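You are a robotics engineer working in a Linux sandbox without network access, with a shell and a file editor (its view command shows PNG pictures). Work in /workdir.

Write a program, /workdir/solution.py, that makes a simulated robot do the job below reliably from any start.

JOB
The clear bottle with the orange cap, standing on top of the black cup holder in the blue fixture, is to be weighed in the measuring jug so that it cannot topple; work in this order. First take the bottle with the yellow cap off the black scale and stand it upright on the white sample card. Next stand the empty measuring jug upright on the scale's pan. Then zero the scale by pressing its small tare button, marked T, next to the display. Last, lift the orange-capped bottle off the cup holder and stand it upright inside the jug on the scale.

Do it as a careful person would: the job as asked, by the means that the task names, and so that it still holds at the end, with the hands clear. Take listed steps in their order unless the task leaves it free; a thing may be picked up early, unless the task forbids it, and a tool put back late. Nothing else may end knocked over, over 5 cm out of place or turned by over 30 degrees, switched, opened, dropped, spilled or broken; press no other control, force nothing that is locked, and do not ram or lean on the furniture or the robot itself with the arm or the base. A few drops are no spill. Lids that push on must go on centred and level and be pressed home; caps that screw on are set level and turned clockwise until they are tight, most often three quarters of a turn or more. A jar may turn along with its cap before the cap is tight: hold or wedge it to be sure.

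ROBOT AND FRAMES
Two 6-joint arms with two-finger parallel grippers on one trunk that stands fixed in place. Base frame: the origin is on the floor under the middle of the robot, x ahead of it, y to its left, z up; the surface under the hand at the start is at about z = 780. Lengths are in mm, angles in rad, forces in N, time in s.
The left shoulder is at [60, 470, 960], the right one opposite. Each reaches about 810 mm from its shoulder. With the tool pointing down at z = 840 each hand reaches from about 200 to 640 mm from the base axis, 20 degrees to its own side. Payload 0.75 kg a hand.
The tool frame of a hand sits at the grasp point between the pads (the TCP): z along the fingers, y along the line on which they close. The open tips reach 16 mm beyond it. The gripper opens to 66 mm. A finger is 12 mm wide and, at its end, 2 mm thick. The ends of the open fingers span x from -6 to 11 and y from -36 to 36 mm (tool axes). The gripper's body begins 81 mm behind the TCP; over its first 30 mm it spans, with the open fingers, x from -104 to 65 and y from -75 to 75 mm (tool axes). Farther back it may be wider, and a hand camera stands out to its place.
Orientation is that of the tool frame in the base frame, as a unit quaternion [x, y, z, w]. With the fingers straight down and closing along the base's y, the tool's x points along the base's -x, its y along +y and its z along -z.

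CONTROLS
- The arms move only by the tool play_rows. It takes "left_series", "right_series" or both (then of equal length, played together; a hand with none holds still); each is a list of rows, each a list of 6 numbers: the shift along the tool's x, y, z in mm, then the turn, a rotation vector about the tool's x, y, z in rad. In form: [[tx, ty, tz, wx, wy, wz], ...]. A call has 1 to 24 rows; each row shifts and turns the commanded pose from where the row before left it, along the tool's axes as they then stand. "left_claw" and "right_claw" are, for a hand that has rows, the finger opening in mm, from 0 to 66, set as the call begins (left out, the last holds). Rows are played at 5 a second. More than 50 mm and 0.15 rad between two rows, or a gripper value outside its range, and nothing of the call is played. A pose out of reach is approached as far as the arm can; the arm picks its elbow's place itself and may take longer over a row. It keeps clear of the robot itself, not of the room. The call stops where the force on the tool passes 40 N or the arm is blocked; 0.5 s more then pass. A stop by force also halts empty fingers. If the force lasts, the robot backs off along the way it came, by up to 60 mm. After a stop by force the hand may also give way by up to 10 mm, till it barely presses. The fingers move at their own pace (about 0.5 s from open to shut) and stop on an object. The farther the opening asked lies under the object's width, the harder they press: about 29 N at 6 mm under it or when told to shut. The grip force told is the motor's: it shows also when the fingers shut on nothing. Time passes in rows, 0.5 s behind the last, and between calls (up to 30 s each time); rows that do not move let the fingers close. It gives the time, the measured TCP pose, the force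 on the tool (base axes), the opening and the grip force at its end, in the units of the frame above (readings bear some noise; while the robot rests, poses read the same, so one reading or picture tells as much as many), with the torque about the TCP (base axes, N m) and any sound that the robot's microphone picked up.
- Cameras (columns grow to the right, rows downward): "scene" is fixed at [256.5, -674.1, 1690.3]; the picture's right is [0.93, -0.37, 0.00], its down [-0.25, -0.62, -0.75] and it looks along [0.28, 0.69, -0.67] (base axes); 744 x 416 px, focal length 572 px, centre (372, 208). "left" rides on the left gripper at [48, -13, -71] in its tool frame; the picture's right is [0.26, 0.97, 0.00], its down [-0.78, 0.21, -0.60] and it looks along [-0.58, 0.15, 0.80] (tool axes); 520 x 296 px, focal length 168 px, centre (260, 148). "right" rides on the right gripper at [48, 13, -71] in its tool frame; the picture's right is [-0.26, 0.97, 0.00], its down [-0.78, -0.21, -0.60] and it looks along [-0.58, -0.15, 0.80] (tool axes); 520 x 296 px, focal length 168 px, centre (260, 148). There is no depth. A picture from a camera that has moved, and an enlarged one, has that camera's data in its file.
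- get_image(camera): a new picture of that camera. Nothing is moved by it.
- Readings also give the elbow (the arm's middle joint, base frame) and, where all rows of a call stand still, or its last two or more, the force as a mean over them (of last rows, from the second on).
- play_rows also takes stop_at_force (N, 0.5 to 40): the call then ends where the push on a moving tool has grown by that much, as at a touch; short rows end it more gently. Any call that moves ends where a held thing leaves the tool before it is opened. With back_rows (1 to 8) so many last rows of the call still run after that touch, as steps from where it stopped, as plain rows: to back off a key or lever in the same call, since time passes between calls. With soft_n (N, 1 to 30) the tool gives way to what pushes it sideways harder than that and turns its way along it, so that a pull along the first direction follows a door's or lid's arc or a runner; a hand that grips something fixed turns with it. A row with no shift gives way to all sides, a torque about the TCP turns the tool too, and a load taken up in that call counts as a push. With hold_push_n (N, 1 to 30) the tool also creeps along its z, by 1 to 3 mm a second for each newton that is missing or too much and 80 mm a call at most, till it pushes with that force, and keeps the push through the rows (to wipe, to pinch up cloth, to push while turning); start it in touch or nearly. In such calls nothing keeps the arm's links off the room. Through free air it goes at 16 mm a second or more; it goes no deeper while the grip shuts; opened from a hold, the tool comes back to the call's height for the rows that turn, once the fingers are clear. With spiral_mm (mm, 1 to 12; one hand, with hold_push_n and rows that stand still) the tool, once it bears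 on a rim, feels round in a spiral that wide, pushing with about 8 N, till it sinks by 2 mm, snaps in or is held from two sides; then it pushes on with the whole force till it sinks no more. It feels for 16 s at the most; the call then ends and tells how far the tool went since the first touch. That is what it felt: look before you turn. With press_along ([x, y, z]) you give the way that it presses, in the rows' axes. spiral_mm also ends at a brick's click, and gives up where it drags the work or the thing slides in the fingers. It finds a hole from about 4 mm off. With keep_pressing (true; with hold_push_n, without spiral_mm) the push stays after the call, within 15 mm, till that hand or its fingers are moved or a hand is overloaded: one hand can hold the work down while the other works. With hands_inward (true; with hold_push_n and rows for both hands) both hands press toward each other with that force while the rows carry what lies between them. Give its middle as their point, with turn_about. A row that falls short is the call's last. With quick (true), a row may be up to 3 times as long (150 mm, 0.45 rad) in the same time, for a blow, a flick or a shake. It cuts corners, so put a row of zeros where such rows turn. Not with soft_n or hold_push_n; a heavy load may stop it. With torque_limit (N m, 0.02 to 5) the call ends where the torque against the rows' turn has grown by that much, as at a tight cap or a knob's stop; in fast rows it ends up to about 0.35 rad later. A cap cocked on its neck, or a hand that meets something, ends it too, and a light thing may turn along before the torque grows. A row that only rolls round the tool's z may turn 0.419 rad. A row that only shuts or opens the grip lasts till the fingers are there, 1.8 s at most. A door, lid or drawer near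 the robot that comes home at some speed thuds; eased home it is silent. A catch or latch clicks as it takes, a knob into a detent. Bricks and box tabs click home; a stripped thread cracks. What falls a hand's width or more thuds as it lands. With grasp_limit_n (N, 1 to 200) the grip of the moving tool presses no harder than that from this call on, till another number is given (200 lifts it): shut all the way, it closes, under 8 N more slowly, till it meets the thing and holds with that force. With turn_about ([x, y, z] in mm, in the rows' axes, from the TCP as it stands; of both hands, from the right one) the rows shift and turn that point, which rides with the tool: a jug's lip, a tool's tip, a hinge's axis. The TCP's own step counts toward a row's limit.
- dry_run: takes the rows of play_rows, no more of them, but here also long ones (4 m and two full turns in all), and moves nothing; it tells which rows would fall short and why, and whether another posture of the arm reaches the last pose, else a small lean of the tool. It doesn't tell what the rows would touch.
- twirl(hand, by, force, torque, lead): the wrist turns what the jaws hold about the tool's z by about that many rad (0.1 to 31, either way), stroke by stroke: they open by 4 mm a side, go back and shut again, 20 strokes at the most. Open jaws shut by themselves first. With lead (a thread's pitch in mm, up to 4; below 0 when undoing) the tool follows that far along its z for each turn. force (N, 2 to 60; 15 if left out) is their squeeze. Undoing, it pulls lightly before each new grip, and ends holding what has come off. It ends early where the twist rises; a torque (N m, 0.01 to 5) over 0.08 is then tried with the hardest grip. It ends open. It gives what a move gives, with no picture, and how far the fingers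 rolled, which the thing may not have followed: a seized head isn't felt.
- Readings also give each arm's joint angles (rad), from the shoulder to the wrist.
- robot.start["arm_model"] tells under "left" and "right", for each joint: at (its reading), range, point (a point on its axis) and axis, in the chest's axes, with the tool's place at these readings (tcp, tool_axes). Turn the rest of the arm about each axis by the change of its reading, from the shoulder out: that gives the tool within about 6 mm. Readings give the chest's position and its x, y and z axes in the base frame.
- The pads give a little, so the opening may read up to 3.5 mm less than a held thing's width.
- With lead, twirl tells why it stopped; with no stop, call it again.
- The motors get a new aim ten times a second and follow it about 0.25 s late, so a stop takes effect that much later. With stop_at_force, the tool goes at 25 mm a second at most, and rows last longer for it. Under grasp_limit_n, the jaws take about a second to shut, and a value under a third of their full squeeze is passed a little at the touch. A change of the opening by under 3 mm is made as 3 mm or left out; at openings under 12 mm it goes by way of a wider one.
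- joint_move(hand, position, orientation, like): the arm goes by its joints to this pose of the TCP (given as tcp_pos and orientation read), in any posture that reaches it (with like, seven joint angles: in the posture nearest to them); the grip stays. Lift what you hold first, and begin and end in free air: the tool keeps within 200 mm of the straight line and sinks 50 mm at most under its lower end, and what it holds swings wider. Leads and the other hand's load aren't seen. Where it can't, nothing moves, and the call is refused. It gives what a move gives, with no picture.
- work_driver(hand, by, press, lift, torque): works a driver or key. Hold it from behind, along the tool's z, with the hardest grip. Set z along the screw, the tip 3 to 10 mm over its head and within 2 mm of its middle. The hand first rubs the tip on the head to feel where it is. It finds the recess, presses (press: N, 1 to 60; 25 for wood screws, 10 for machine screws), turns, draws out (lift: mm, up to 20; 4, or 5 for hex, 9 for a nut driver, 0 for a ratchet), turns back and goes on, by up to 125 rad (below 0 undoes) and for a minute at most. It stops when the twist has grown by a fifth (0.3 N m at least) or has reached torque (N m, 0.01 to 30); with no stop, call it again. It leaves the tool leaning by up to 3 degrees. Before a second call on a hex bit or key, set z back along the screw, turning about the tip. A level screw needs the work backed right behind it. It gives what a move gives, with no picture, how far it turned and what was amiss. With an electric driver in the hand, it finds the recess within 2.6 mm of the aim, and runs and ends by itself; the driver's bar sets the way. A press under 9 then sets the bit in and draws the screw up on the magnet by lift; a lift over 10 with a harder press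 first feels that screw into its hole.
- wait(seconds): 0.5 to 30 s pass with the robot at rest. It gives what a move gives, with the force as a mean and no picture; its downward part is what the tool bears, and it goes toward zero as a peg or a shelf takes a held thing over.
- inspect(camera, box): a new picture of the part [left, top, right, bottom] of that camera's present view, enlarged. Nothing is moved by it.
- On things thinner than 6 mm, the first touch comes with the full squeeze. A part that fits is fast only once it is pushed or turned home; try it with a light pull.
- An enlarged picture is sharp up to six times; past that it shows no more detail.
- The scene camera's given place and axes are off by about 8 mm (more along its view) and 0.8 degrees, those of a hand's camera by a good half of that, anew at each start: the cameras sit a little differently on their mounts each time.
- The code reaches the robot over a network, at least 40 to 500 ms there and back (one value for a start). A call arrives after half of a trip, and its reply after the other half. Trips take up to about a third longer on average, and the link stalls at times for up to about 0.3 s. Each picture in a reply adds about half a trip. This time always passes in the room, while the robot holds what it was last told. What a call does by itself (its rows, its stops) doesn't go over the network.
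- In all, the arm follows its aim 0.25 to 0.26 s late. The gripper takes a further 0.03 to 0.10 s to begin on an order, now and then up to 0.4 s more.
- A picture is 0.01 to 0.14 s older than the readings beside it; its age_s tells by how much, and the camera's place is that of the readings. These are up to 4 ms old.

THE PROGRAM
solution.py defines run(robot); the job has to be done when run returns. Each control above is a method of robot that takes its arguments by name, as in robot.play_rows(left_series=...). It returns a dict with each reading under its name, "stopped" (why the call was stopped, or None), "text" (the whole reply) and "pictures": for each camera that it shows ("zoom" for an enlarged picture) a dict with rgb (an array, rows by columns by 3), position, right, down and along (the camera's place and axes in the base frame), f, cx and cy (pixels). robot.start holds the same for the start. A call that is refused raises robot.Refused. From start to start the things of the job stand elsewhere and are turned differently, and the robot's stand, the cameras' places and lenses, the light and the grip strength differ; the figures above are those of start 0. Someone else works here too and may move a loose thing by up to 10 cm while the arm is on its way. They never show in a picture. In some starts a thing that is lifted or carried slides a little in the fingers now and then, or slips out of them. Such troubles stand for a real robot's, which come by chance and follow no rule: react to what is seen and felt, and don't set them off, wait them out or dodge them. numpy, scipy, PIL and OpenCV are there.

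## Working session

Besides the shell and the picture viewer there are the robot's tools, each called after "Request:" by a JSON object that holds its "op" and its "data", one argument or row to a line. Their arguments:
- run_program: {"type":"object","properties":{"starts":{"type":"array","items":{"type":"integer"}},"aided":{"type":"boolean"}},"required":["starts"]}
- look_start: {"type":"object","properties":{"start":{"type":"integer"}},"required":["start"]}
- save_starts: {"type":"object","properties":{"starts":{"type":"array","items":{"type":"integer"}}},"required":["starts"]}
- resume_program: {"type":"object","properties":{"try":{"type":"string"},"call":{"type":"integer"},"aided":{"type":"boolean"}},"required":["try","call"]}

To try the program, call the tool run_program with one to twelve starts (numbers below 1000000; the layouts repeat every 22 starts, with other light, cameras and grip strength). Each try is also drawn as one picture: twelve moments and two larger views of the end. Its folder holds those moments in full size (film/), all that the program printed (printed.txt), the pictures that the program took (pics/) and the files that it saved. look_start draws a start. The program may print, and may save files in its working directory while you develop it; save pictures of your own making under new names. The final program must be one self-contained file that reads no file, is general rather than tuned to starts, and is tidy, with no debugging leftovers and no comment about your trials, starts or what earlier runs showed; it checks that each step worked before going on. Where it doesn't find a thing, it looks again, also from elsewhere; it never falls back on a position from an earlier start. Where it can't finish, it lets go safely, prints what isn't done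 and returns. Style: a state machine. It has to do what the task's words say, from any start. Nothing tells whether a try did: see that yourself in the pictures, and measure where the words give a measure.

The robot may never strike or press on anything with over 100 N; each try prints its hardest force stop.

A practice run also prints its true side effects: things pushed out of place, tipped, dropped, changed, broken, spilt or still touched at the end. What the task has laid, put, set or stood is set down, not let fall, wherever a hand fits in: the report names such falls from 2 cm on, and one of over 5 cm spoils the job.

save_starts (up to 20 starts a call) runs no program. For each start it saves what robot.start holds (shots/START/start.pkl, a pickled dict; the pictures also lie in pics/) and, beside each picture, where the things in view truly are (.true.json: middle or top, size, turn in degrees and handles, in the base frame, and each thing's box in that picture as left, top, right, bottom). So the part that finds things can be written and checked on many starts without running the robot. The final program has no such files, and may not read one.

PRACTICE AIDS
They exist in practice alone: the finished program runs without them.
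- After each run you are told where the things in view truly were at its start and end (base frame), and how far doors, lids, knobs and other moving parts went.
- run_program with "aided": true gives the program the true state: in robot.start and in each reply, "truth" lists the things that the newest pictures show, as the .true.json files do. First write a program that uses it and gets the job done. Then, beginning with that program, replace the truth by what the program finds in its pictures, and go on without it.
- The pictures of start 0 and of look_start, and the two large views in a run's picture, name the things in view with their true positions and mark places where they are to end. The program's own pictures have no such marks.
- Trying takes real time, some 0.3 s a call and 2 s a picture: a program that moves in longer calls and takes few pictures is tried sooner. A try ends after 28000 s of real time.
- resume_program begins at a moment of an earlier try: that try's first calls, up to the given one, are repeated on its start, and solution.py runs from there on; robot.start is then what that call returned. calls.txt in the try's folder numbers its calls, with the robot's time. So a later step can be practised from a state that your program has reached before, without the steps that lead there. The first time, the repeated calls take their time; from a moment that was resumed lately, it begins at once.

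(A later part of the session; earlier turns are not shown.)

```bash
cd /workdir; cut -c1-230 runs/010_start0/log.txt
```

```text
== survey t=0 call=0 cpu=1
      truth Y [398.0, 43.0, 893.0, -90.0, 0.0, 798.0] 
      truth C [629.0, 194.0, 782.0, -140.0, 0.0, 0.0] 
      truth J [388.0, 384.0, 852.0, 108.0, 0.0, 780.0] 
      truth S [398.0, 43.0, 798.0, -90.0, 0.0, 0.0] 
      truth O [740.0, -281.0, 1111.0, 44.0, 0.0, 1016.0] 
   jump l [278.0, 571.0, 1120.0] p0 t0 miss [0.4 0.5 1. ]
   jump r [142.0, -696.0, 1120.0] p0 t0 miss [-0.2  0.4  1.8]
    put S [311.   39.1 798.4  -0.6]
    put C [653.7 189.7 782.  223.8]
    put J [415.3 372.1 925.2 106.7]
    put Y [415.8  40.6 981.5   0. ]
    put O [ 764.9 -289.  1199.5    0. ]
  look None c 8 seen SCJYO Ss+2.47/1.0 Sz+1.88/1.0 Cs+2.82/1.0 Cz+2.18/1.0 Js+1.52/1.0 Jz+1.36/1.0 Ys+2.10/1.0 Yz+1.41/1.0 Os+2.20/1.0 Oz+1.21/1.0
    new sS[0.0, 0.0, -0.1] sC[0.0, -0.0, 0.2] sJ[0.0, 0.0, -0.3] sY[-0.0, -0.0, 0.4] sO[0.0, -0.1, 1.0] rms [0.01, 0.02, 0.44]
    at S[308, 32, 798, -1] C[647, 180, 782, 224] J[411, 359, 925, 107] Y[412, 32, 982, 0] O[754, -295, 1200, 0]
== calibrate t=5 call=8 cpu=11
   jump l [286.0, 79.0, 1180.0] p15 t0 miss [-0.3 -0.5  0.3]
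   claw 66 66.0 miss [ 0.  -1.1  0.7]
  look left c 13 seen SCJYO Sh+1.38/0.8 Ch+2.10/1.0 Jh-0.21/0.5 Yh+1.57/1.0 Oh+1.24/1.0
    new lS[0.2, -0.1, -0.1] lC[-0.1, -0.2, 0.2] lY[-0.1, -0.1, -0.5] lO[-0.1, 0.3, -0.1] rms [0.08, 0.14, 0.35]
    at S[299, 41, 798, -1] C[637, 189, 782, 224] J[402, 369, 925, 107] Y[404, 40, 981, 0] O[746, -290, 1200, 0]
    err [ 1.7 -1.5  0.4] [ 0.1  0.1 -0.   0.2 -1.1 -0.5  0.   0.  -0. ] mount [-1.8  1.8  5.5] 2.12
      truth C [629.0, 194.0, 781.0, -136.0, 0.0, 780.0] 
   jump l [360.0, 218.0, 1130.0] p50 t0 miss [-0.4 -0.3  0.1]
      truth C [629.0, 194.0, 782.0, -140.0, 0.0, 0.0] 
      truth C [629.0, 194.0, 781.0, -136.0, 0.0, 780.0] 
   claw 66 66.0 miss [-0.6 -0.1  0.5]
      truth C [629.0, 194.0, 782.0, -140.0, 0.0, 0.0] 
      truth C [629.0, 194.0, 781.0, -136.0, 0.0, 780.0] 
      truth C [629.0, 194.0, 782.0, -140.0, 0.0, 0.0] 
      truth C [629.0, 194.0, 781.0, -136.0, 0.0, 780.0] 
  look left c 17 seen SCJYO Ch+1.27/0.6 Yh+1.61/1.0 Oh-1.00/0.0
    new lC[0.4, -0.1, 0.2] lY[0.0, -0.0, -0.2] rms [0.16, 0.13, 0.34]
    at S[297, 42, 798, -1] C[635, 192, 782, 224] J[399, 371, 925, 107] Y[402, 41, 982, 0] O[745, -287, 1200, 0]
    err [ 1.8 -1.4  0.2] [-0.2  0.1 -0.2  0.4 -0.8 -1.   0.   0.  -0. ] mount [-1.8  1.8  5.5] 2.12
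      truth C [629.0, 194.0, 782.0, -140.0, 0.0, 0.0] 
   jump l [270.0, 106.0, 1130.0] p0 t0 miss [-0.3 -1.   0.9]
   claw 66 66.0 miss [-0.2 -1.2  1.5]
  look left c 21 seen SCJYO Sh+1.79/1.0 Ch+2.14/1.0 Jh-0.49/0.3 Yh+1.66/1.0
    new lS[-0.0, -0.2, -0.1] lC[-0.3, -0.1, 0.1] lY[-0.2, 0.1, -0.5] rms [0.15, 0.14, 0.34]
    at S[296, 41, 798, -1] C[634, 191, 782, 224] J[398, 371, 925, 107] Y[401, 41, 982, 0] O[745, -287, 1200, 0]
    err [ 1.7 -1.5  0.3] [-0.3  0.  -0.1  0.5 -0.8 -1.2  0.  -0.  -0. ] mount [-1.8  1.8  5.5] 2.12
   jump l [278.0, 571.0, 1120.0] p0 t0 miss [ 0.5 -0.2  0.8]
   jump r [256.0, -131.0, 1180.0] p15 t0 miss [0.8 0.1 0.9]
   claw 66 66.0 miss [0.8 1.6 1. ]
  look right c 27 seen SCJYO Sh+1.79/1.0 Ch+1.52/1.0 Jh+0.55/0.7 Yh+1.67/1.0
    new rS[-0.1, -0.0, 0.1] rC[0.1, 0.1, -0.1] rJ[-0.0, -0.5, 0.2] rY[0.1, 0.3, -0.6] rms [0.13, 0.2, 0.34]
    at S[297, 42, 798, -1] C[634, 193, 782, 224] J[398, 371, 925, 107] Y[402, 42, 982, 0] O[746, -285, 1200, 0]
    err [-0.1 -1.1  0.1] [-0.4 -0.3 -0.2 -0.1 -1.2  3.7 -0.  -0.   0.1] mount [ 7.9 -0.1 -6.1] 1.88
   jump r [316.0, -27.0, 1130.0] p50 t0 miss [ 0.1  0.5 -2.6]
   claw 66 66.0 miss [ 0.1  0.6 -3.9]
  look right c 32 seen SCJYO Js+0.98/1.0 Jz+0.90/1.0 Ch-0.93/1.0 Jh+1.07/1.0 Yh+1.72/1.0
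    new rJ[0.1, 0.2, -0.5] rY[-0.2, 0.1, -0.3] rms [0.16, 0.21, 0.36]
    at S[298, 42, 798, -1] C[635, 193, 782, 224] J[399, 372, 925, 108] Y[403, 42, 982, 0] O[747, -285, 1200, 0]
    err [-0.8 -0.9  0. ] [-0.2 -0.2 -0.1 -0.4 -1.3  4.  -0.  -0.   0.1] mount [ 7.9 -0.1 -6.1] 1.88
   glide r [275.0, -98.0, 1130.0] p50 t0 miss [ 1.3 -0.7 -0.6] w 66.0 c 33
   jump r [270.0, -106.0, 1130.0] p0 t0 miss [ 0.1 -0.1 -0.5]
   claw 66 66.0 miss [ 0.1 -0.1  0.6]
  look right c 38 seen SCJYO Js+0.91/1.0 Jz+0.82/1.0 Sh+1.78/1.0 Ch+1.30/1.0 Jh+1.14/1.0 Yh+1.64/1.0
    new rS[-0.0, 0.2, 0.2] rC[-0.1, -0.0, -0.1] rJ[0.0, 0.1, -0.1] rY[0.2, 0.3, -0.6] rms [0.16, 0.21, 0.35]
    at S[298, 43, 798, -1] C[636, 194, 782, 224] J[399, 372, 925, 108] Y[403, 42, 982, 0] O[747, -285, 1200, 0]
    err [-1.  -1.2 -0.2] [-0.2 -0.2 -0.2 -0.4 -1.3  4.  -0.  -0.   0.1] mount [ 7.9 -0.1 -6.1] 1.88
== clear_scale t=53 call=38 cpu=24
   jump r [142.0, -696.0, 1120.0] p0 t0 miss [ 0.9 -0.1  3.1]
   jump l [329.0, 135.0, 1120.0] p30 t0 miss [ 0.2 -0.1  2.9]
      truth C [629.0, 194.0, 781.0, -136.0, 0.0, 780.0] 
   glide l [382.0, 69.0, 1046.0] p30 t0 miss [-2.2 -1.6  1.6] w 66.0 c 41
      truth C [629.0, 194.0, 782.0, -140.0, 0.0, 0.0] 
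      truth C [629.0, 194.0, 781.0, -136.0, 0.0, 780.0] 
      truth C [629.0, 194.0, 782.0, -140.0, 0.0, 0.0] 
      truth C [629.0, 194.0, 781.0, -136.0, 0.0, 780.0] 
  look left c 43 seen SCYO Js-0.77/1.0 Sh-0.36/1.0 Ch+2.18/1.0 Yh+1.68/1.0 Oh-0.74/1.0
    new lC[0.2, -0.0, 0.3] lY[-0.2, 0.2, -0.2] rms [0.16, 0.21, 0.34]
    at S[298, 42, 798, -1] C[636, 193, 782, 224] J[399, 372, 925, 108] Y[403, 42, 982, 0] O[747, -285, 1200, 0]
    err [ 2.  -0.3  0.2] [-0.2  0.1 -0.1  0.6 -1.  -1.2  0.  -0.  -0. ] mount [-1.8  1.8  5.5] 2.12
 - pick_up t=65 call=43
      truth C [629.0, 194.0, 782.0, -140.0, 0.0, 0.0] 
      truth C [629.0, 194.0, 781.0, -136.0, 0.0, 780.0] 
   glide l [390.0, 58.0, 1022.0] p30 t0 miss [ 1.4 -0.8 -0.1] w 66.0 c 44
      truth C [629.0, 194.0, 782.0, -140.0, 0.0, 0.0] 
      truth C [629.0, 194.0, 781.0, -136.0, 0.0, 780.0] 
   glide l [399.0, 47.0, 998.0] p30 t0 miss [-0.   0.5 -0.2] w 66.0 c 45
      truth C [629.0, 194.0, 782.0, -140.0, 0.0, 0.0] 
      truth C [629.0, 194.0, 781.0, -136.0, 0.0, 780.0] 
   glide l [403.0, 41.0, 985.0] p30 t0 miss [ 1.  -0.2 -1.4] w 66.0 c 46
      truth C [629.0, 194.0, 782.0, -140.0, 0.0, 0.0] 
      truth C [629.0, 194.0, 781.0, -136.0, 0.0, 780.0] 
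   claw 0 40.4 miss [ 1.7 -1.  -0.9]
 - carry t=73 call=47
      truth Y [395.0, 47.0, 909.0, -90.0, 2.0, 812.0] 
      truth C [629.0, 194.0, 782.0, -140.0, 0.0, 0.0] 
      truth C [629.0, 194.0, 781.0, -136.0, 0.0, 780.0] 
   glide l [403.0, 41.0, 1011.0] p30 t0 miss [  0.3   1.3 -10.8] w 40.4 c 48
      truth Y [569.0, 156.0, 923.0, -71.0, 1.0, 826.0] 
      truth C [629.0, 194.0, 782.0, -140.0, 0.0, 0.0] 
      truth C [629.0, 194.0, 781.0, -136.0, 0.0, 780.0] 
      truth Y [628.0, 195.0, 921.0, -65.0, 1.0, 824.0] 
      truth C [629.0, 194.0, 782.0, -140.0, 0.0, 0.0] 
      truth C [629.0, 194.0, 781.0, -136.0, 0.0, 780.0] 
   glide l [636.0, 193.0, 1011.0] p30 t0 miss [-0.9 -0.3 -0.2] w 40.4 c 50
      truth C [629.0, 194.0, 782.0, -140.0, 0.0, 0.0] 
      truth C [629.0, 194.0, 781.0, -136.0, 0.0, 780.0] 
  look None c 51 seen SCJO 
    new  rms [0.16, 0.21, 0.34]
    at S[298, 42, 798, -1] C[636, 193, 782, 224] J[399, 372, 925, 108] O[747, -285, 1200, 0]
 - put_down t=83 call=51
      truth Y [627.0, 196.0, 891.0, -64.0, 1.0, 795.0] 
      truth C [629.0, 194.0, 782.0, -140.0, 0.0, 0.0] 
      truth C [629.0, 194.0, 781.0, -136.0, 0.0, 780.0] 
   glide l [636.0, 193.0, 985.0] p30 t0 miss [-0.3  0.8 -3.5] w 40.4 c 52
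      truth Y [630.0, 194.0, 897.0, -64.0, 1.0, 801.0] 
      truth C [629.0, 194.0, 782.0, -140.0, 0.0, 0.0] 
      truth C [629.0, 194.0, 781.0, -136.0, 0.0, 780.0] 
   glide l [636.0, 193.0, 985.0] p30 t0 miss [ 1.6 -0.5  2.1] w 40.4 c 53
      truth Y [627.0, 195.0, 888.0, -65.0, 1.0, 792.0] 
      truth C [629.0, 194.0, 782.0, -140.0, 0.0, 0.0] 
      truth C [629.0, 194.0, 781.0, -136.0, 0.0, 780.0] 
   glide l [636.0, 193.0, 981.0] p30 t0 miss [-0.9 -0.2 -2.9] w 40.4 c 54
      truth Y [627.0, 195.0, 882.0, -65.0, 1.0, 786.0] 
      truth C [629.0, 194.0, 782.0, -140.0, 0.0, 0.0] 
      truth C [629.0, 194.0, 781.0, -136.0, 0.0, 780.0] 
   glide l [636.0, 193.0, 977.0] p30 t0 miss [-0.2 -0.2 -4.8] w 40.4 c 55
      truth C [629.0, 194.0, 782.0, -140.0, 0.0, 0.0] 
      truth C [629.0, 194.0, 781.0, -136.0, 0.0, 780.0] 
   glide l [636.0, 193.0, 973.0] p30 t0 miss [ 0.2 -0.4 -2.3] w 40.4 c 56
      truth Y [628.0, 194.0, 879.0, -65.0, 1.0, 783.0] 
      truth C [629.0, 194.0, 782.0, -140.0, 0.0, 0.0] 
      truth C [629.0, 194.0, 781.0, -136.0, 0.0, 780.0] 
   glide l [636.0, 193.0, 969.0] p30 t0 miss [ 0.2 -0.4 -0.9] w 40.4 c 57
      truth C [629.0, 194.0, 782.0, -140.0, 0.0, 0.0] 
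      truth C [629.0, 194.0, 781.0, -136.0, 0.0, 780.0] 
   glide l [636.0, 193.0, 965.0] p30 t0 miss [-0.4  0.3  3.3] w 40.4 c 58
      truth C [629.0, 194.0, 782.0, -140.0, 0.0, 0.0] 
      truth C [629.0, 194.0, 781.0, -136.0, 0.0, 780.0] 
   glide l [636.0, 193.0, 961.0] p30 t0 miss [ 1.  -0.2  7.3] w 40.4 c 59
 - release t=93 call=59
      truth C [629.0, 194.0, 782.0, -140.0, 0.0, 0.0] 
      truth C [629.0, 194.0, 781.0, -136.0, 0.0, 780.0] 
   relax [637.0, 193.0, 969.0] p30 t0 miss [0.5 0.2 0.2]
      truth Y [628.0, 196.0, 878.0, -64.0, 0.0, 782.0] 
      truth C [629.0, 194.0, 782.0, -140.0, 0.0, 0.0] 
      truth C [629.0, 194.0, 781.0, -136.0, 0.0, 780.0] 
   claw 66 66.0 miss [ 0.9 -0.1 -0.1]
    put Y [636.8 192.9 965.5  25.7]
      truth C [629.0, 194.0, 782.0, -140.0, 0.0, 0.0] 
      truth C [629.0, 194.0, 781.0, -136.0, 0.0, 780.0] 
   glide l [606.0, 208.0, 1032.0] p30 t0 miss [-2.3  0.2 -2.1] w 66.0 c 62
      truth C [629.0, 194.0, 782.0, -140.0, 0.0, 0.0] 
      truth C [629.0, 194.0, 781.0, -136.0, 0.0, 780.0] 
      truth C [629.0, 194.0, 782.0, -140.0, 0.0, 0.0] 
      truth C [629.0, 194.0, 781.0, -136.0, 0.0, 780.0] 
      truth C [629.0, 194.0, 782.0, -140.0, 0.0, 0.0] 
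      truth C [629.0, 194.0, 781.0, -136.0, 0.0, 780.0] 
  look left c 65 seen SCJYO Ys+2.09/1.0 Yz+1.45/1.0 Ch-0.65/1.0 Yh+1.67/1.0
    new sY[0.0, -0.1, 0.5] lY[-0.1, -0.1, -0.2] rms [0.16, 0.21, 0.33]
    at S[298, 42, 798, -1] C[635, 193, 782, 224] J[399, 371, 925, 108] Y[634, 195, 966, 0] O[746, -285, 1200, 0]
    err [ 2.  -0.4  0.2] [-0.2  0.1 -0.1  0.5 -1.  -1.2  0.1 -0.  -0. ] mount [-1.8  1.8  5.5] 2.12
== place_jug t=98 call=65 cpu=28
      truth C [629.0, 194.0, 782.0, -140.0, 0.0, 0.0] 
      truth C [629.0, 194.0, 781.0, -136.0, 0.0, 780.0] 
   glide l [448.0, 284.0, 1120.0] p30 t0 miss [-1.9  0.3 10.9] w 66.0 c 66
      truth C [629.0, 194.0, 782.0, -140.0, 0.0, 0.0] 
   jump l [425.0, 427.0, 1120.0] p0 t-15 miss [-0.3 -0.6  0.9]
      truth C [629.0, 194.0, 781.0, -136.0, 0.0, 780.0] 
   glide l [425.0, 427.0, 982.0] p0 t-15 miss [2.5 0.6 1.9] w 66.0 c 68
      truth C [629.0, 194.0, 782.0, -140.0, 0.0, 0.0] 
      truth C [629.0, 194.0, 781.0, -136.0, 0.0, 780.0] 
      truth C [629.0, 194.0, 782.0, -140.0, 0.0, 0.0] 
      truth C [629.0, 194.0, 781.0, -136.0, 0.0, 780.0] 
  look left c 70 seen SCJYO Sh-0.62/0.8 Ch-0.85/1.0 Jh+0.80/0.7 Yh-0.23/0.2
    new lJ[-0.2, -0.2, -0.5] rms [0.14, 0.21, 0.34]
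    at S[298, 41, 798, -1] C[635, 191, 782, 224] J[398, 369, 925, 108] Y[634, 194, 966, 0] O[746, -285, 1200, 0]
    err [ 2.  -0.2  0.2] [-0.3  0.2 -0.1  0.5 -1.1 -1.4  0.1  0.  -0. ] mount [-1.8  1.8  5.5] 2.12
 - pick_up t=111 call=70
      truth C [629.0, 194.0, 782.0, -140.0, 0.0, 0.0] 
      truth C [629.0, 194.0, 781.0, -136.0, 0.0, 780.0] 
   glide l [424.0, 423.0, 954.0] p0 t-15 miss [0.3 0.4 0.7] w 66.0 c 71
      truth C [629.0, 194.0, 782.0, -140.0, 0.0, 0.0] 
      truth C [629.0, 194.0, 781.0, -136.0, 0.0, 780.0] 
   glide l [423.0, 421.0, 926.0] p0 t-15 miss [ 0.3 -0.5  0.4] w 66.0 c 72
      truth C [629.0, 194.0, 782.0, -140.0, 0.0, 0.0] 
      truth C [629.0, 194.0, 781.0, -136.0, 0.0, 780.0] 
   glide l [423.0, 420.0, 912.0] p0 t-15 miss [-0.8 -0.6 -1. ] w 66.0 c 73
      truth C [629.0, 194.0, 782.0, -140.0, 0.0, 0.0] 
      truth J [384.0, 383.0, 853.0, 103.0, 1.0, 779.0] 
      truth C [629.0, 194.0, 781.0, -136.0, 0.0, 780.0] 
   claw 0 2.4 miss [-1.5 -0.9 -2.3]
 - carry t=119 call=74
      truth C [629.0, 194.0, 782.0, -140.0, 0.0, 0.0] 
      truth J [385.0, 384.0, 896.0, 103.0, 1.0, 822.0] 
      truth C [629.0, 194.0, 781.0, -136.0, 0.0, 780.0] 
   glide l [423.0, 420.0, 956.0] p0 t-15 miss [-0.4 -1.5 -4.3] w 2.4 c 75
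      truth C [629.0, 194.0, 782.0, -140.0, 0.0, 0.0] 
      truth J [386.0, 216.0, 900.0, 103.0, 1.0, 826.0] 
      truth C [629.0, 194.0, 781.0, -136.0, 0.0, 780.0] 
      truth C [629.0, 194.0, 782.0, -140.0, 0.0, 0.0] 
      truth J [390.0, 65.0, 897.0, 109.0, 1.0, 823.0] 
      truth C [629.0, 194.0, 781.0, -136.0, 0.0, 780.0] 
      truth C [629.0, 194.0, 782.0, -140.0, 0.0, 0.0] 
      truth J [390.0, 58.0, 896.0, 110.0, 1.0, 823.0] 
      truth C [629.0, 194.0, 781.0, -136.0, 0.0, 780.0] 
   glide l [420.0, 94.0, 956.0] p0 t30 miss [ 2.1  2.8 -2. ] w 2.4 c 78
      truth C [629.0, 194.0, 782.0, -140.0, 0.0, 0.0] 
      truth C [629.0, 194.0, 781.0, -136.0, 0.0, 780.0] 
  look None c 79 seen SCYO 
    new  rms [0.14, 0.21, 0.34]
    at S[298, 41, 798, -1] C[635, 191, 782, 224] Y[634, 194, 966, 0] O[746, -285, 1200, 0]
 - put_down t=133 call=79
      truth C [629.0, 194.0, 782.0, -140.0, 0.0, 0.0] 
      truth J [388.0, 57.0, 885.0, 109.0, 1.0, 812.0] 
      truth C [629.0, 194.0, 781.0, -136.0, 0.0, 780.0] 
   glide l [420.0, 94.0, 946.0] p0 t30 miss [-0.9  1.1 -3.4] w 2.4 c 80
      truth C [629.0, 194.0, 782.0, -140.0, 0.0, 0.0] 
      truth J [389.0, 54.0, 888.0, 109.0, 1.0, 814.0] 
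      truth C [629.0, 194.0, 781.0, -136.0, 0.0, 780.0] 
   glide l [420.0, 94.0, 946.0] p0 t30 miss [ 0.7 -1.4 -0.6] w 2.4 c 81
      truth C [629.0, 194.0, 782.0, -140.0, 0.0, 0.0] 
      truth J [388.0, 55.0, 884.0, 109.0, 1.0, 810.0] 
      truth C [629.0, 194.0, 781.0, -136.0, 0.0, 780.0] 
   glide l [420.0, 94.0, 942.0] p0 t30 miss [-0.5 -0.7 -1.5] w 2.4 c 82
      truth C [629.0, 194.0, 782.0, -140.0, 0.0, 0.0] 
      truth J [388.0, 55.0, 882.0, 109.0, 1.0, 808.0] 
      truth C [629.0, 194.0, 781.0, -136.0, 0.0, 780.0] 
   glide l [420.0, 94.0, 938.0] p0 t30 miss [-0.1 -1.1  1.2] w 2.4 c 83
      truth C [629.0, 194.0, 782.0, -140.0, 0.0, 0.0] 
      truth J [389.0, 54.0, 877.0, 109.0, 1.0, 803.0] 
      truth C [629.0, 194.0, 781.0, -136.0, 0.0, 780.0] 
   glide l [420.0, 94.0, 934.0] p0 t30 miss [ 0.3 -1.   1.1] w 2.4 c 84
      truth C [629.0, 194.0, 782.0, -140.0, 0.0, 0.0] 
      truth J [388.0, 55.0, 873.0, 109.0, 1.0, 799.0] 
      truth C [629.0, 194.0, 781.0, -136.0, 0.0, 780.0] 
   glide l [420.0, 94.0, 930.0] p0 t30 miss [-0.4 -0.2  0.3] w 2.4 c 85
      truth C [629.0, 194.0, 782.0, -140.0, 0.0, 0.0] 
      truth J [387.0, 55.0, 871.0, 109.0, 1.0, 797.0] 
      truth C [629.0, 194.0, 781.0, -136.0, 0.0, 780.0] 
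   glide l [420.0, 94.0, 926.0] p0 t30 miss [-0.8 -0.4  2.8] w 2.4 c 86
      truth C [629.0, 194.0, 782.0, -140.0, 0.0, 0.0] 
      truth C [629.0, 194.0, 781.0, -136.0, 0.0, 780.0] 
   glide l [420.0, 94.0, 922.0] p0 t30 miss [ 0.4 -1.5  5.9] w 2.4 c 87
      truth C [629.0, 194.0, 782.0, -140.0, 0.0, 0.0] 
      truth J [389.0, 54.0, 871.0, 109.0, 1.0, 797.0] 
      truth C [629.0, 194.0, 781.0, -136.0, 0.0, 780.0] 
   glide l [420.0, 94.0, 918.0] p0 t30 miss [ 0.7 -1.8  9.8] w 2.4 c 88
 - release t=143 call=88
      truth C [629.0, 194.0, 782.0, -140.0, 0.0, 0.0] 
      truth C [629.0, 194.0, 781.0, -136.0, 0.0, 780.0] 
   relax [421.0, 92.0, 928.0] p0 t30 miss [0.3 0.3 1.2]
      truth C [629.0, 194.0, 782.0, -140.0, 0.0, 0.0] 
      truth C [629.0, 194.0, 781.0, -136.0, 0.0, 780.0] 
   claw 66 65.6 miss [-0.1  0.7  0.6]
    put J [402.4  37.9 943.2 114. ]
      truth C [629.0, 194.0, 782.0, -140.0, 0.0, 0.0] 
      truth C [629.0, 194.0, 781.0, -136.0, 0.0, 780.0] 
   glide l [422.0, 96.0, 1001.0] p0 t30 miss [-0.7 -0.1  0.1] w 65.6 c 91
      truth C [629.0, 194.0, 782.0, -140.0, 0.0, 0.0] 
      truth C [629.0, 194.0, 781.0, -136.0, 0.0, 780.0] 
      truth C [629.0, 194.0, 782.0, -140.0, 0.0, 0.0] 
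      truth C [629.0, 194.0, 781.0, -136.0, 0.0, 780.0] 
      truth C [629.0, 194.0, 782.0, -140.0, 0.0, 0.0] 
      truth C [629.0, 194.0, 781.0, -136.0, 0.0, 780.0] 
  look left c 94 seen SCJYO Js+1.60/1.0 Jz+1.31/1.0 Sh-0.46/1.0 Ch-0.97/1.0 Jh+0.86/0.7 Yh-0.56/0.3
    new sJ[-0.1, 0.1, 0.1] lJ[0.0, 0.2, 0.6] rms [0.13, 0.2, 0.35]
    at S[298, 41, 798, -1] C[635, 191, 782, 224] J[398, 38, 943, 110] Y[634, 194, 966, 0] O[746, -285, 1200, 0]
    err [ 2.  -0.3  0.1] [-0.4  0.2 -0.2  0.6 -1.1 -1.4  0.   0.  -0. ] mount [-1.8  1.8  5.5] 2.12
== tare t=148 call=94 cpu=34
      truth C [629.0, 194.0, 782.0, -140.0, 0.0, 0.0] 
      truth C [629.0, 194.0, 781.0, -136.0, 0.0, 780.0] 
   glide l [359.0, 161.0, 1120.0] p0 t30 miss [1.6 1.2 1.8] w 65.6 c 95
      truth C [629.0, 194.0, 782.0, -140.0, 0.0, 0.0] 
   jump l [278.0, 571.0, 1120.0] p0 t0 miss [-0.9 -2.7  5.3]
   jump r [258.0, -89.0, 1120.0] p36 t0 miss [ 1.5 -0.5  0.9]
      truth C [629.0, 194.0, 781.0, -136.0, 0.0, 780.0] 
      truth C [629.0, 194.0, 782.0, -140.0, 0.0, 0.0] 
      truth C [629.0, 194.0, 781.0, -136.0, 0.0, 780.0] 
   glide r [296.0, -17.0, 887.0] p36 t0 miss [ 0.4  1.  -0.2] w 66.0 c 99
      truth C [629.0, 194.0, 782.0, -140.0, 0.0, 0.0] 
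      truth C [629.0, 194.0, 781.0, -136.0, 0.0, 780.0] 
      truth C [629.0, 194.0, 782.0, -140.0, 0.0, 0.0] 
      truth C [629.0, 194.0, 781.0, -136.0, 0.0, 780.0] 
  look right c 101 seen SCJYO Ss-0.70/1.0 Sh+1.57/0.9 Ch-0.94/0.0 Jh-0.64/0.0 Yh-0.00/1.0
    new rS[-0.3, 0.1, 0.2] rms [0.16, 0.21, 0.35]
    at S[299, 41, 798, 359] C[636, 192, 782, 224] J[399, 38, 943, 110] Y[634, 194, 966, 0] O[747, -284, 1200, 0]
    err [-1.8 -1.8 -0.3] [-0.1 -0.2 -0.1 -0.7 -1.3  3.8 -0.  -0.   0.1] mount [ 7.9 -0.1 -6.1] 1.88
      truth C [629.0, 194.0, 782.0, -140.0, 0.0, 0.0] 
      truth C [629.0, 194.0, 781.0, -136.0, 0.0, 780.0] 
   claw 0 0.0 miss [0.  3.6 1.4]
      truth C [629.0, 194.0, 782.0, -140.0, 0.0, 0.0] 
      truth C [629.0, 194.0, 781.0, -136.0, 0.0, 780.0] 
   glide r [297.0, -17.0, 848.0] p36 t0 miss [0.3 3.6 1.8] w 0.0 c 103
      truth C [629.0, 194.0, 782.0, -140.0, 0.0, 0.0] 
      truth C [629.0, 194.0, 781.0, -136.0, 0.0, 780.0] 
   glide r [297.0, -17.0, 830.0] p36 t0 miss [-1.5 -0.7 -0.3] w 0.0 c 104
      truth C [629.0, 194.0, 782.0, -140.0, 0.0, 0.0] 
      truth C [629.0, 194.0, 781.0, -136.0, 0.0, 780.0] 
   glide r [297.0, -17.0, 830.0] p36 t0 miss [ 0.4  0.1 -1.3] w 0.0 c 105
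      truth C [629.0, 194.0, 782.0, -140.0, 0.0, 0.0] 
      truth C [629.0, 194.0, 781.0, -136.0, 0.0, 780.0] 
   glide r [297.0, -17.0, 826.0] p36 t0 miss [ 0.9 -0.5  1.7] w 0.0 c 106
      truth C [629.0, 194.0, 782.0, -140.0, 0.0, 0.0] 
      truth C [629.0, 194.0, 781.0, -136.0, 0.0, 780.0] 
   glide r [297.0, -17.0, 822.0] p36 t0 miss [-0.3 -0.6  2.3] w 0.0 c 107
      truth C [629.0, 194.0, 782.0, -140.0, 0.0, 0.0] 
      truth C [629.0, 194.0, 781.0, -136.0, 0.0, 780.0] 
   glide r [297.0, -17.0, 818.0] p36 t0 miss [-0.  -0.1  3.1] w 0.0 c 108
  SOUND 178.6 heard click
      truth C [629.0, 194.0, 782.0, -140.0, 0.0, 0.0] 
      truth C [629.0, 194.0, 781.0, -136.0, 0.0, 780.0] 
   glide r [297.0, -17.0, 814.0] p36 t0 miss [0.3 0.7 4.4] w 0.0 c 109
      truth C [629.0, 194.0, 782.0, -140.0, 0.0, 0.0] 
      truth C [629.0, 194.0, 781.0, -136.0, 0.0, 780.0] 
   glide r [297.0, -17.0, 810.0] p36 t0 miss [1.  1.9 7.8] w 0.0 c 110
      truth C [629.0, 194.0, 782.0, -140.0, 0.0, 0.0] 
      truth C [629.0, 194.0, 781.0, -136.0, 0.0, 780.0] 
   glide r [297.0, -17.0, 806.0] p36 t0 miss [ 1.9  3.7 12.2] w 0.0 c 111
      truth C [629.0, 194.0, 782.0, -140.0, 0.0, 0.0] 
      truth C [629.0, 194.0, 781.0, -136.0, 0.0, 780.0] 
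   glide r [297.0, -17.0, 888.0] p36 t0 miss [-1.8 -1.5 -7.3] w 0.0 c 112
      truth C [629.0, 194.0, 782.0, -140.0, 0.0, 0.0] 
      truth C [629.0, 194.0, 781.0, -136.0, 0.0, 780.0] 
   claw 66 66.0 miss [-2.1 -1.  -6.9]
      truth C [629.0, 194.0, 782.0, -140.0, 0.0, 0.0] 
      truth C [629.0, 194.0, 781.0, -136.0, 0.0, 780.0] 
      truth C [629.0, 194.0, 782.0, -140.0, 0.0, 0.0] 
      truth C [629.0, 194.0, 781.0, -136.0, 0.0, 780.0] 
  zero? True
== place_bottle t=185 call=115 cpu=37
      truth C [629.0, 194.0, 782.0, -140.0, 0.0, 0.0] 
   glide r [259.0, -89.0, 1120.0] p36 t0 miss [ 1.1 -1.7  1. ] w 66.0 c 116
   jump r [475.0, -358.0, 1202.0] p90 t0 miss [-2.   1.1  0.4]
   glide r [677.0, -304.0, 1202.0] p90 t0 miss [-2.  -1.3  4.3] w 66.0 c 119
   glide r [677.0, -304.0, 1202.0] p90 t0 miss [ 0.5 -0.8  1.7] w 66.0 c 120
  look right c 122 seen SCJYO Oh-0.72/1.0
    new  rms [0.16, 0.21, 0.35]
    at S[299, 41, 798, 359] C[636, 192, 782, 224] J[399, 38, 943, 110] Y[634, 194, 966, 0] O[747, -284, 1200, 0]
    err [-1.8 -1.8 -0.3] [-0.1 -0.2 -0.1 -0.7 -1.3  3.8 -0.  -0.   0.1] mount [ 7.9 -0.1 -6.1] 1.88
 - pick_up t=201 call=122
   glide r [704.0, -296.0, 1202.0] p90 t0 miss [ 0.4 -0.  -0.7] w 66.0 c 123
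   glide r [731.0, -289.0, 1202.0] p90 t0 miss [-0.9 -0.7 -0.7] w 66.0 c 124
   glide r [744.0, -285.0, 1202.0] p90 t0 miss [ 1.3 -0.5 -2.7] w 66.0 c 125
   glide r [744.0, -285.0, 1202.0] p90 t0 miss [ 1.4 -1.  -3.1] w 66.0 c 126
   glide r [744.0, -285.0, 1202.0] p90 t0 miss [ 0.9  0.3 -0.7] w 66.0 c 127
      truth O [740.0, -280.0, 1113.0, 44.0, 1.0, 1017.0] 
   claw 0 37.6 miss [0.4 0.2 1.8]
 - carry t=211 call=128
      truth O [741.0, -280.0, 1124.0, 44.0, 1.0, 1028.0] 
   glide r [744.0, -285.0, 1220.0] p90 t0 miss [ 2.2 -0.  -3.9] w 37.6 c 129
      truth O [697.0, -291.0, 1139.0, 44.0, 1.0, 1043.0] 
   glide r [701.0, -297.0, 1238.0] p90 t0 miss [ 1.9  1.7 -7.5] w 37.6 c 130
      truth O [560.0, -148.0, 1155.0, 61.0, 1.0, 1059.0] 
      truth O [395.0, 34.0, 1149.0, 85.0, 0.0, 1053.0] 
   glide r [397.0, 36.0, 1238.0] p90 t0 miss [-0.2 -2.  -0.4] w 37.6 c 132
      truth O [390.0, 39.0, 1066.0, 85.0, 1.0, 970.0] 
   glide r [397.0, 36.0, 1155.0] p90 t0 miss [-1.7 -0.4  0.8] w 37.6 c 133
  look None c 134 seen SCJY 
    new  rms [0.16, 0.21, 0.35]
    at S[299, 41, 798, 359] C[636, 192, 782, 224] J[399, 38, 943, 110] Y[634, 194, 966, 0]
 - put_down t=228 call=134
      truth O [391.0, 40.0, 1055.0, 85.0, 0.0, 959.0] 
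   glide r [397.0, 36.0, 1145.0] p90 t0 miss [-1.2  1.9 -1.4] w 37.6 c 135
      truth O [389.0, 38.0, 1020.0, 84.0, 2.0, 923.0] 
      truth C [629.0, 194.0, 781.0, -136.0, 0.0, 780.0] 
   glide r [397.0, 36.0, 1108.0] p90 t0 miss [ 0.8 -1.7  0.8] w 37.6 c 136
      truth C [629.0, 194.0, 782.0, -140.0, 0.0, 0.0] 
      truth O [392.0, 40.0, 963.0, 85.0, 1.0, 866.0] 
      truth C [629.0, 194.0, 781.0, -136.0, 0.0, 780.0] 
   glide r [397.0, 36.0, 1053.0] p90 t0 miss [ 0.5  1.5 -1.2] w 37.6 c 137
      truth C [629.0, 194.0, 782.0, -140.0, 0.0, 0.0] 
      truth O [391.0, 38.0, 916.0, 85.0, 0.0, 820.0] 
      truth C [629.0, 194.0, 781.0, -136.0, 0.0, 780.0] 
   glide r [397.0, 36.0, 1004.0] p90 t0 miss [-0.8 -0.9  1.3] w 37.6 c 138
      truth C [629.0, 194.0, 782.0, -140.0, 0.0, 0.0] 
      truth O [391.0, 38.0, 910.0, 85.0, 0.0, 815.0] 
      truth C [629.0, 194.0, 781.0, -136.0, 0.0, 780.0] 
   glide r [397.0, 36.0, 1000.0] p90 t0 miss [-0.3 -0.1  0.2] w 37.6 c 139
      truth C [629.0, 194.0, 782.0, -140.0, 0.0, 0.0] 
      truth O [391.0, 39.0, 906.0, 85.0, 0.0, 811.0] 
      truth C [629.0, 194.0, 781.0, -136.0, 0.0, 780.0] 
   glide r [397.0, 36.0, 996.0] p90 t0 miss [0.7 0.2 0.8] w 37.6 c 140
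      truth C [629.0, 194.0, 782.0, -140.0, 0.0, 0.0] 
      truth O [393.0, 38.0, 903.0, 84.0, 0.0, 807.0] 
      truth C [629.0, 194.0, 781.0, -136.0, 0.0, 780.0] 
   glide r [397.0, 36.0, 992.0] p90 t0 miss [ 1.8 -1.1  0.6] w 37.6 c 141
      truth C [629.0, 194.0, 782.0, -140.0, 0.0, 0.0] 
      truth O [392.0, 38.0, 899.0, 84.0, 0.0, 803.0] 
      truth C [629.0, 194.0, 781.0, -136.0, 0.0, 780.0] 
   glide r [397.0, 36.0, 988.0] p90 t0 miss [ 1.6 -1.2  0.1] w 37.6 c 142
      truth C [629.0, 194.0, 782.0, -140.0, 0.0, 0.0] 
      truth C [629.0, 194.0, 781.0, -136.0, 0.0, 780.0] 
   glide r [397.0, 36.0, 984.0] p90 t0 miss [ 1.8 -1.1  3.4] w 37.6 c 143
      truth C [629.0, 194.0, 782.0, -140.0, 0.0, 0.0] 
      truth O [392.0, 38.0, 897.0, 85.0, 0.0, 802.0] 
      truth C [629.0, 194.0, 781.0, -136.0, 0.0, 780.0] 
   glide r [397.0, 36.0, 980.0] p90 t0 miss [ 1.3 -0.7  7.9] w 37.6 c 144
 - release t=242 call=144
      truth C [629.0, 194.0, 782.0, -140.0, 0.0, 0.0] 
      truth C [629.0, 194.0, 781.0, -136.0, 0.0, 780.0] 
   relax [398.0, 35.0, 988.0] p90 t0 miss [ 0.4 -0.2 -1. ]
      truth C [629.0, 194.0, 782.0, -140.0, 0.0, 0.0] 
      truth O [381.0, 46.0, 898.0, 84.0, 1.0, 802.0] 
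      truth C [629.0, 194.0, 781.0, -136.0, 0.0, 780.0] 
   claw 66 65.6 miss [-0.2  0.1  0.2]
    put O [399.8  37.7 985.5  40.9]
      truth C [629.0, 194.0, 782.0, -140.0, 0.0, 0.0] 
      truth C [629.0, 194.0, 781.0, -136.0, 0.0, 780.0] 
   glide r [359.0, -23.0, 991.0] p90 t0 miss [1.  0.9 7.1] w 65.6 c 147
      truth C [629.0, 194.0, 782.0, -140.0, 0.0, 0.0] 
      truth C [629.0, 194.0, 781.0, -136.0, 0.0, 780.0] 
      truth C [629.0, 194.0, 782.0, -140.0, 0.0, 0.0] 
      truth C [629.0, 194.0, 781.0, -136.0, 0.0, 780.0] 
      truth C [629.0, 194.0, 782.0, -140.0, 0.0, 0.0] 
      truth C [629.0, 194.0, 781.0, -136.0, 0.0, 780.0] 
    put O [386.7  43.4 985.5   0. ]
      truth C [629.0, 194.0, 782.0, -140.0, 0.0, 0.0] 
      truth C [629.0, 194.0, 781.0, -136.0, 0.0, 780.0] 
  look right c 151 seen CJYO Ss-0.81/1.0 Js+1.01/1.0 Jz+0.92/1.0 Os+2.17/1.0 Oz+1.46/1.0 Jh-0.52/0.0 Yh+0.99/1.0 Oh+0.88/1.0
    new sO[-0.1, 0.0, 0.3] rY[0.5, 0.1, 0.4] rO[0.1, 0.7, -1.4] rms [0.21, 0.24, 0.41]
    at S[299, 40, 798, 359] C[636, 191, 782, 224] J[398, 38, 943, 108] Y[634, 194, 966, 0] O[387, 43, 986, 0]
    err [-1.6 -1.3 -1.8] [-0.2 -0.  -0.3 -0.6 -1.2  3.8  0.1 -0.1  0.1] mount [ 7.9 -0.1 -6.1] 1.88
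== review t=248 call=151 cpu=41
      truth C [629.0, 194.0, 782.0, -140.0, 0.0, 0.0] 
      truth C [629.0, 194.0, 781.0, -136.0, 0.0, 780.0] 
   jump l [278.0, 571.0, 1120.0] p0 t0 miss [-1.3 -2.1  2.6]
      truth C [629.0, 194.0, 782.0, -140.0, 0.0, 0.0] 
   glide r [299.0, -113.0, 1120.0] p90 t0 miss [-1.6 -2.6  3.9] w 65.6 c 153
   jump r [142.0, -696.0, 1120.0] p0 t0 miss [-0.4  5.2  8.1]
  look None c 155 seen SCJYO 
    new  rms [0.21, 0.24, 0.41]
    at S[299, 40, 798, 359] C[636, 191, 782, 224] J[398, 38, 943, 108] Y[634, 194, 966, 0] O[387, 43, 986, 0]
PRINT The job is done.
end t 260.8 calls 155 cpu 41.417026311
```

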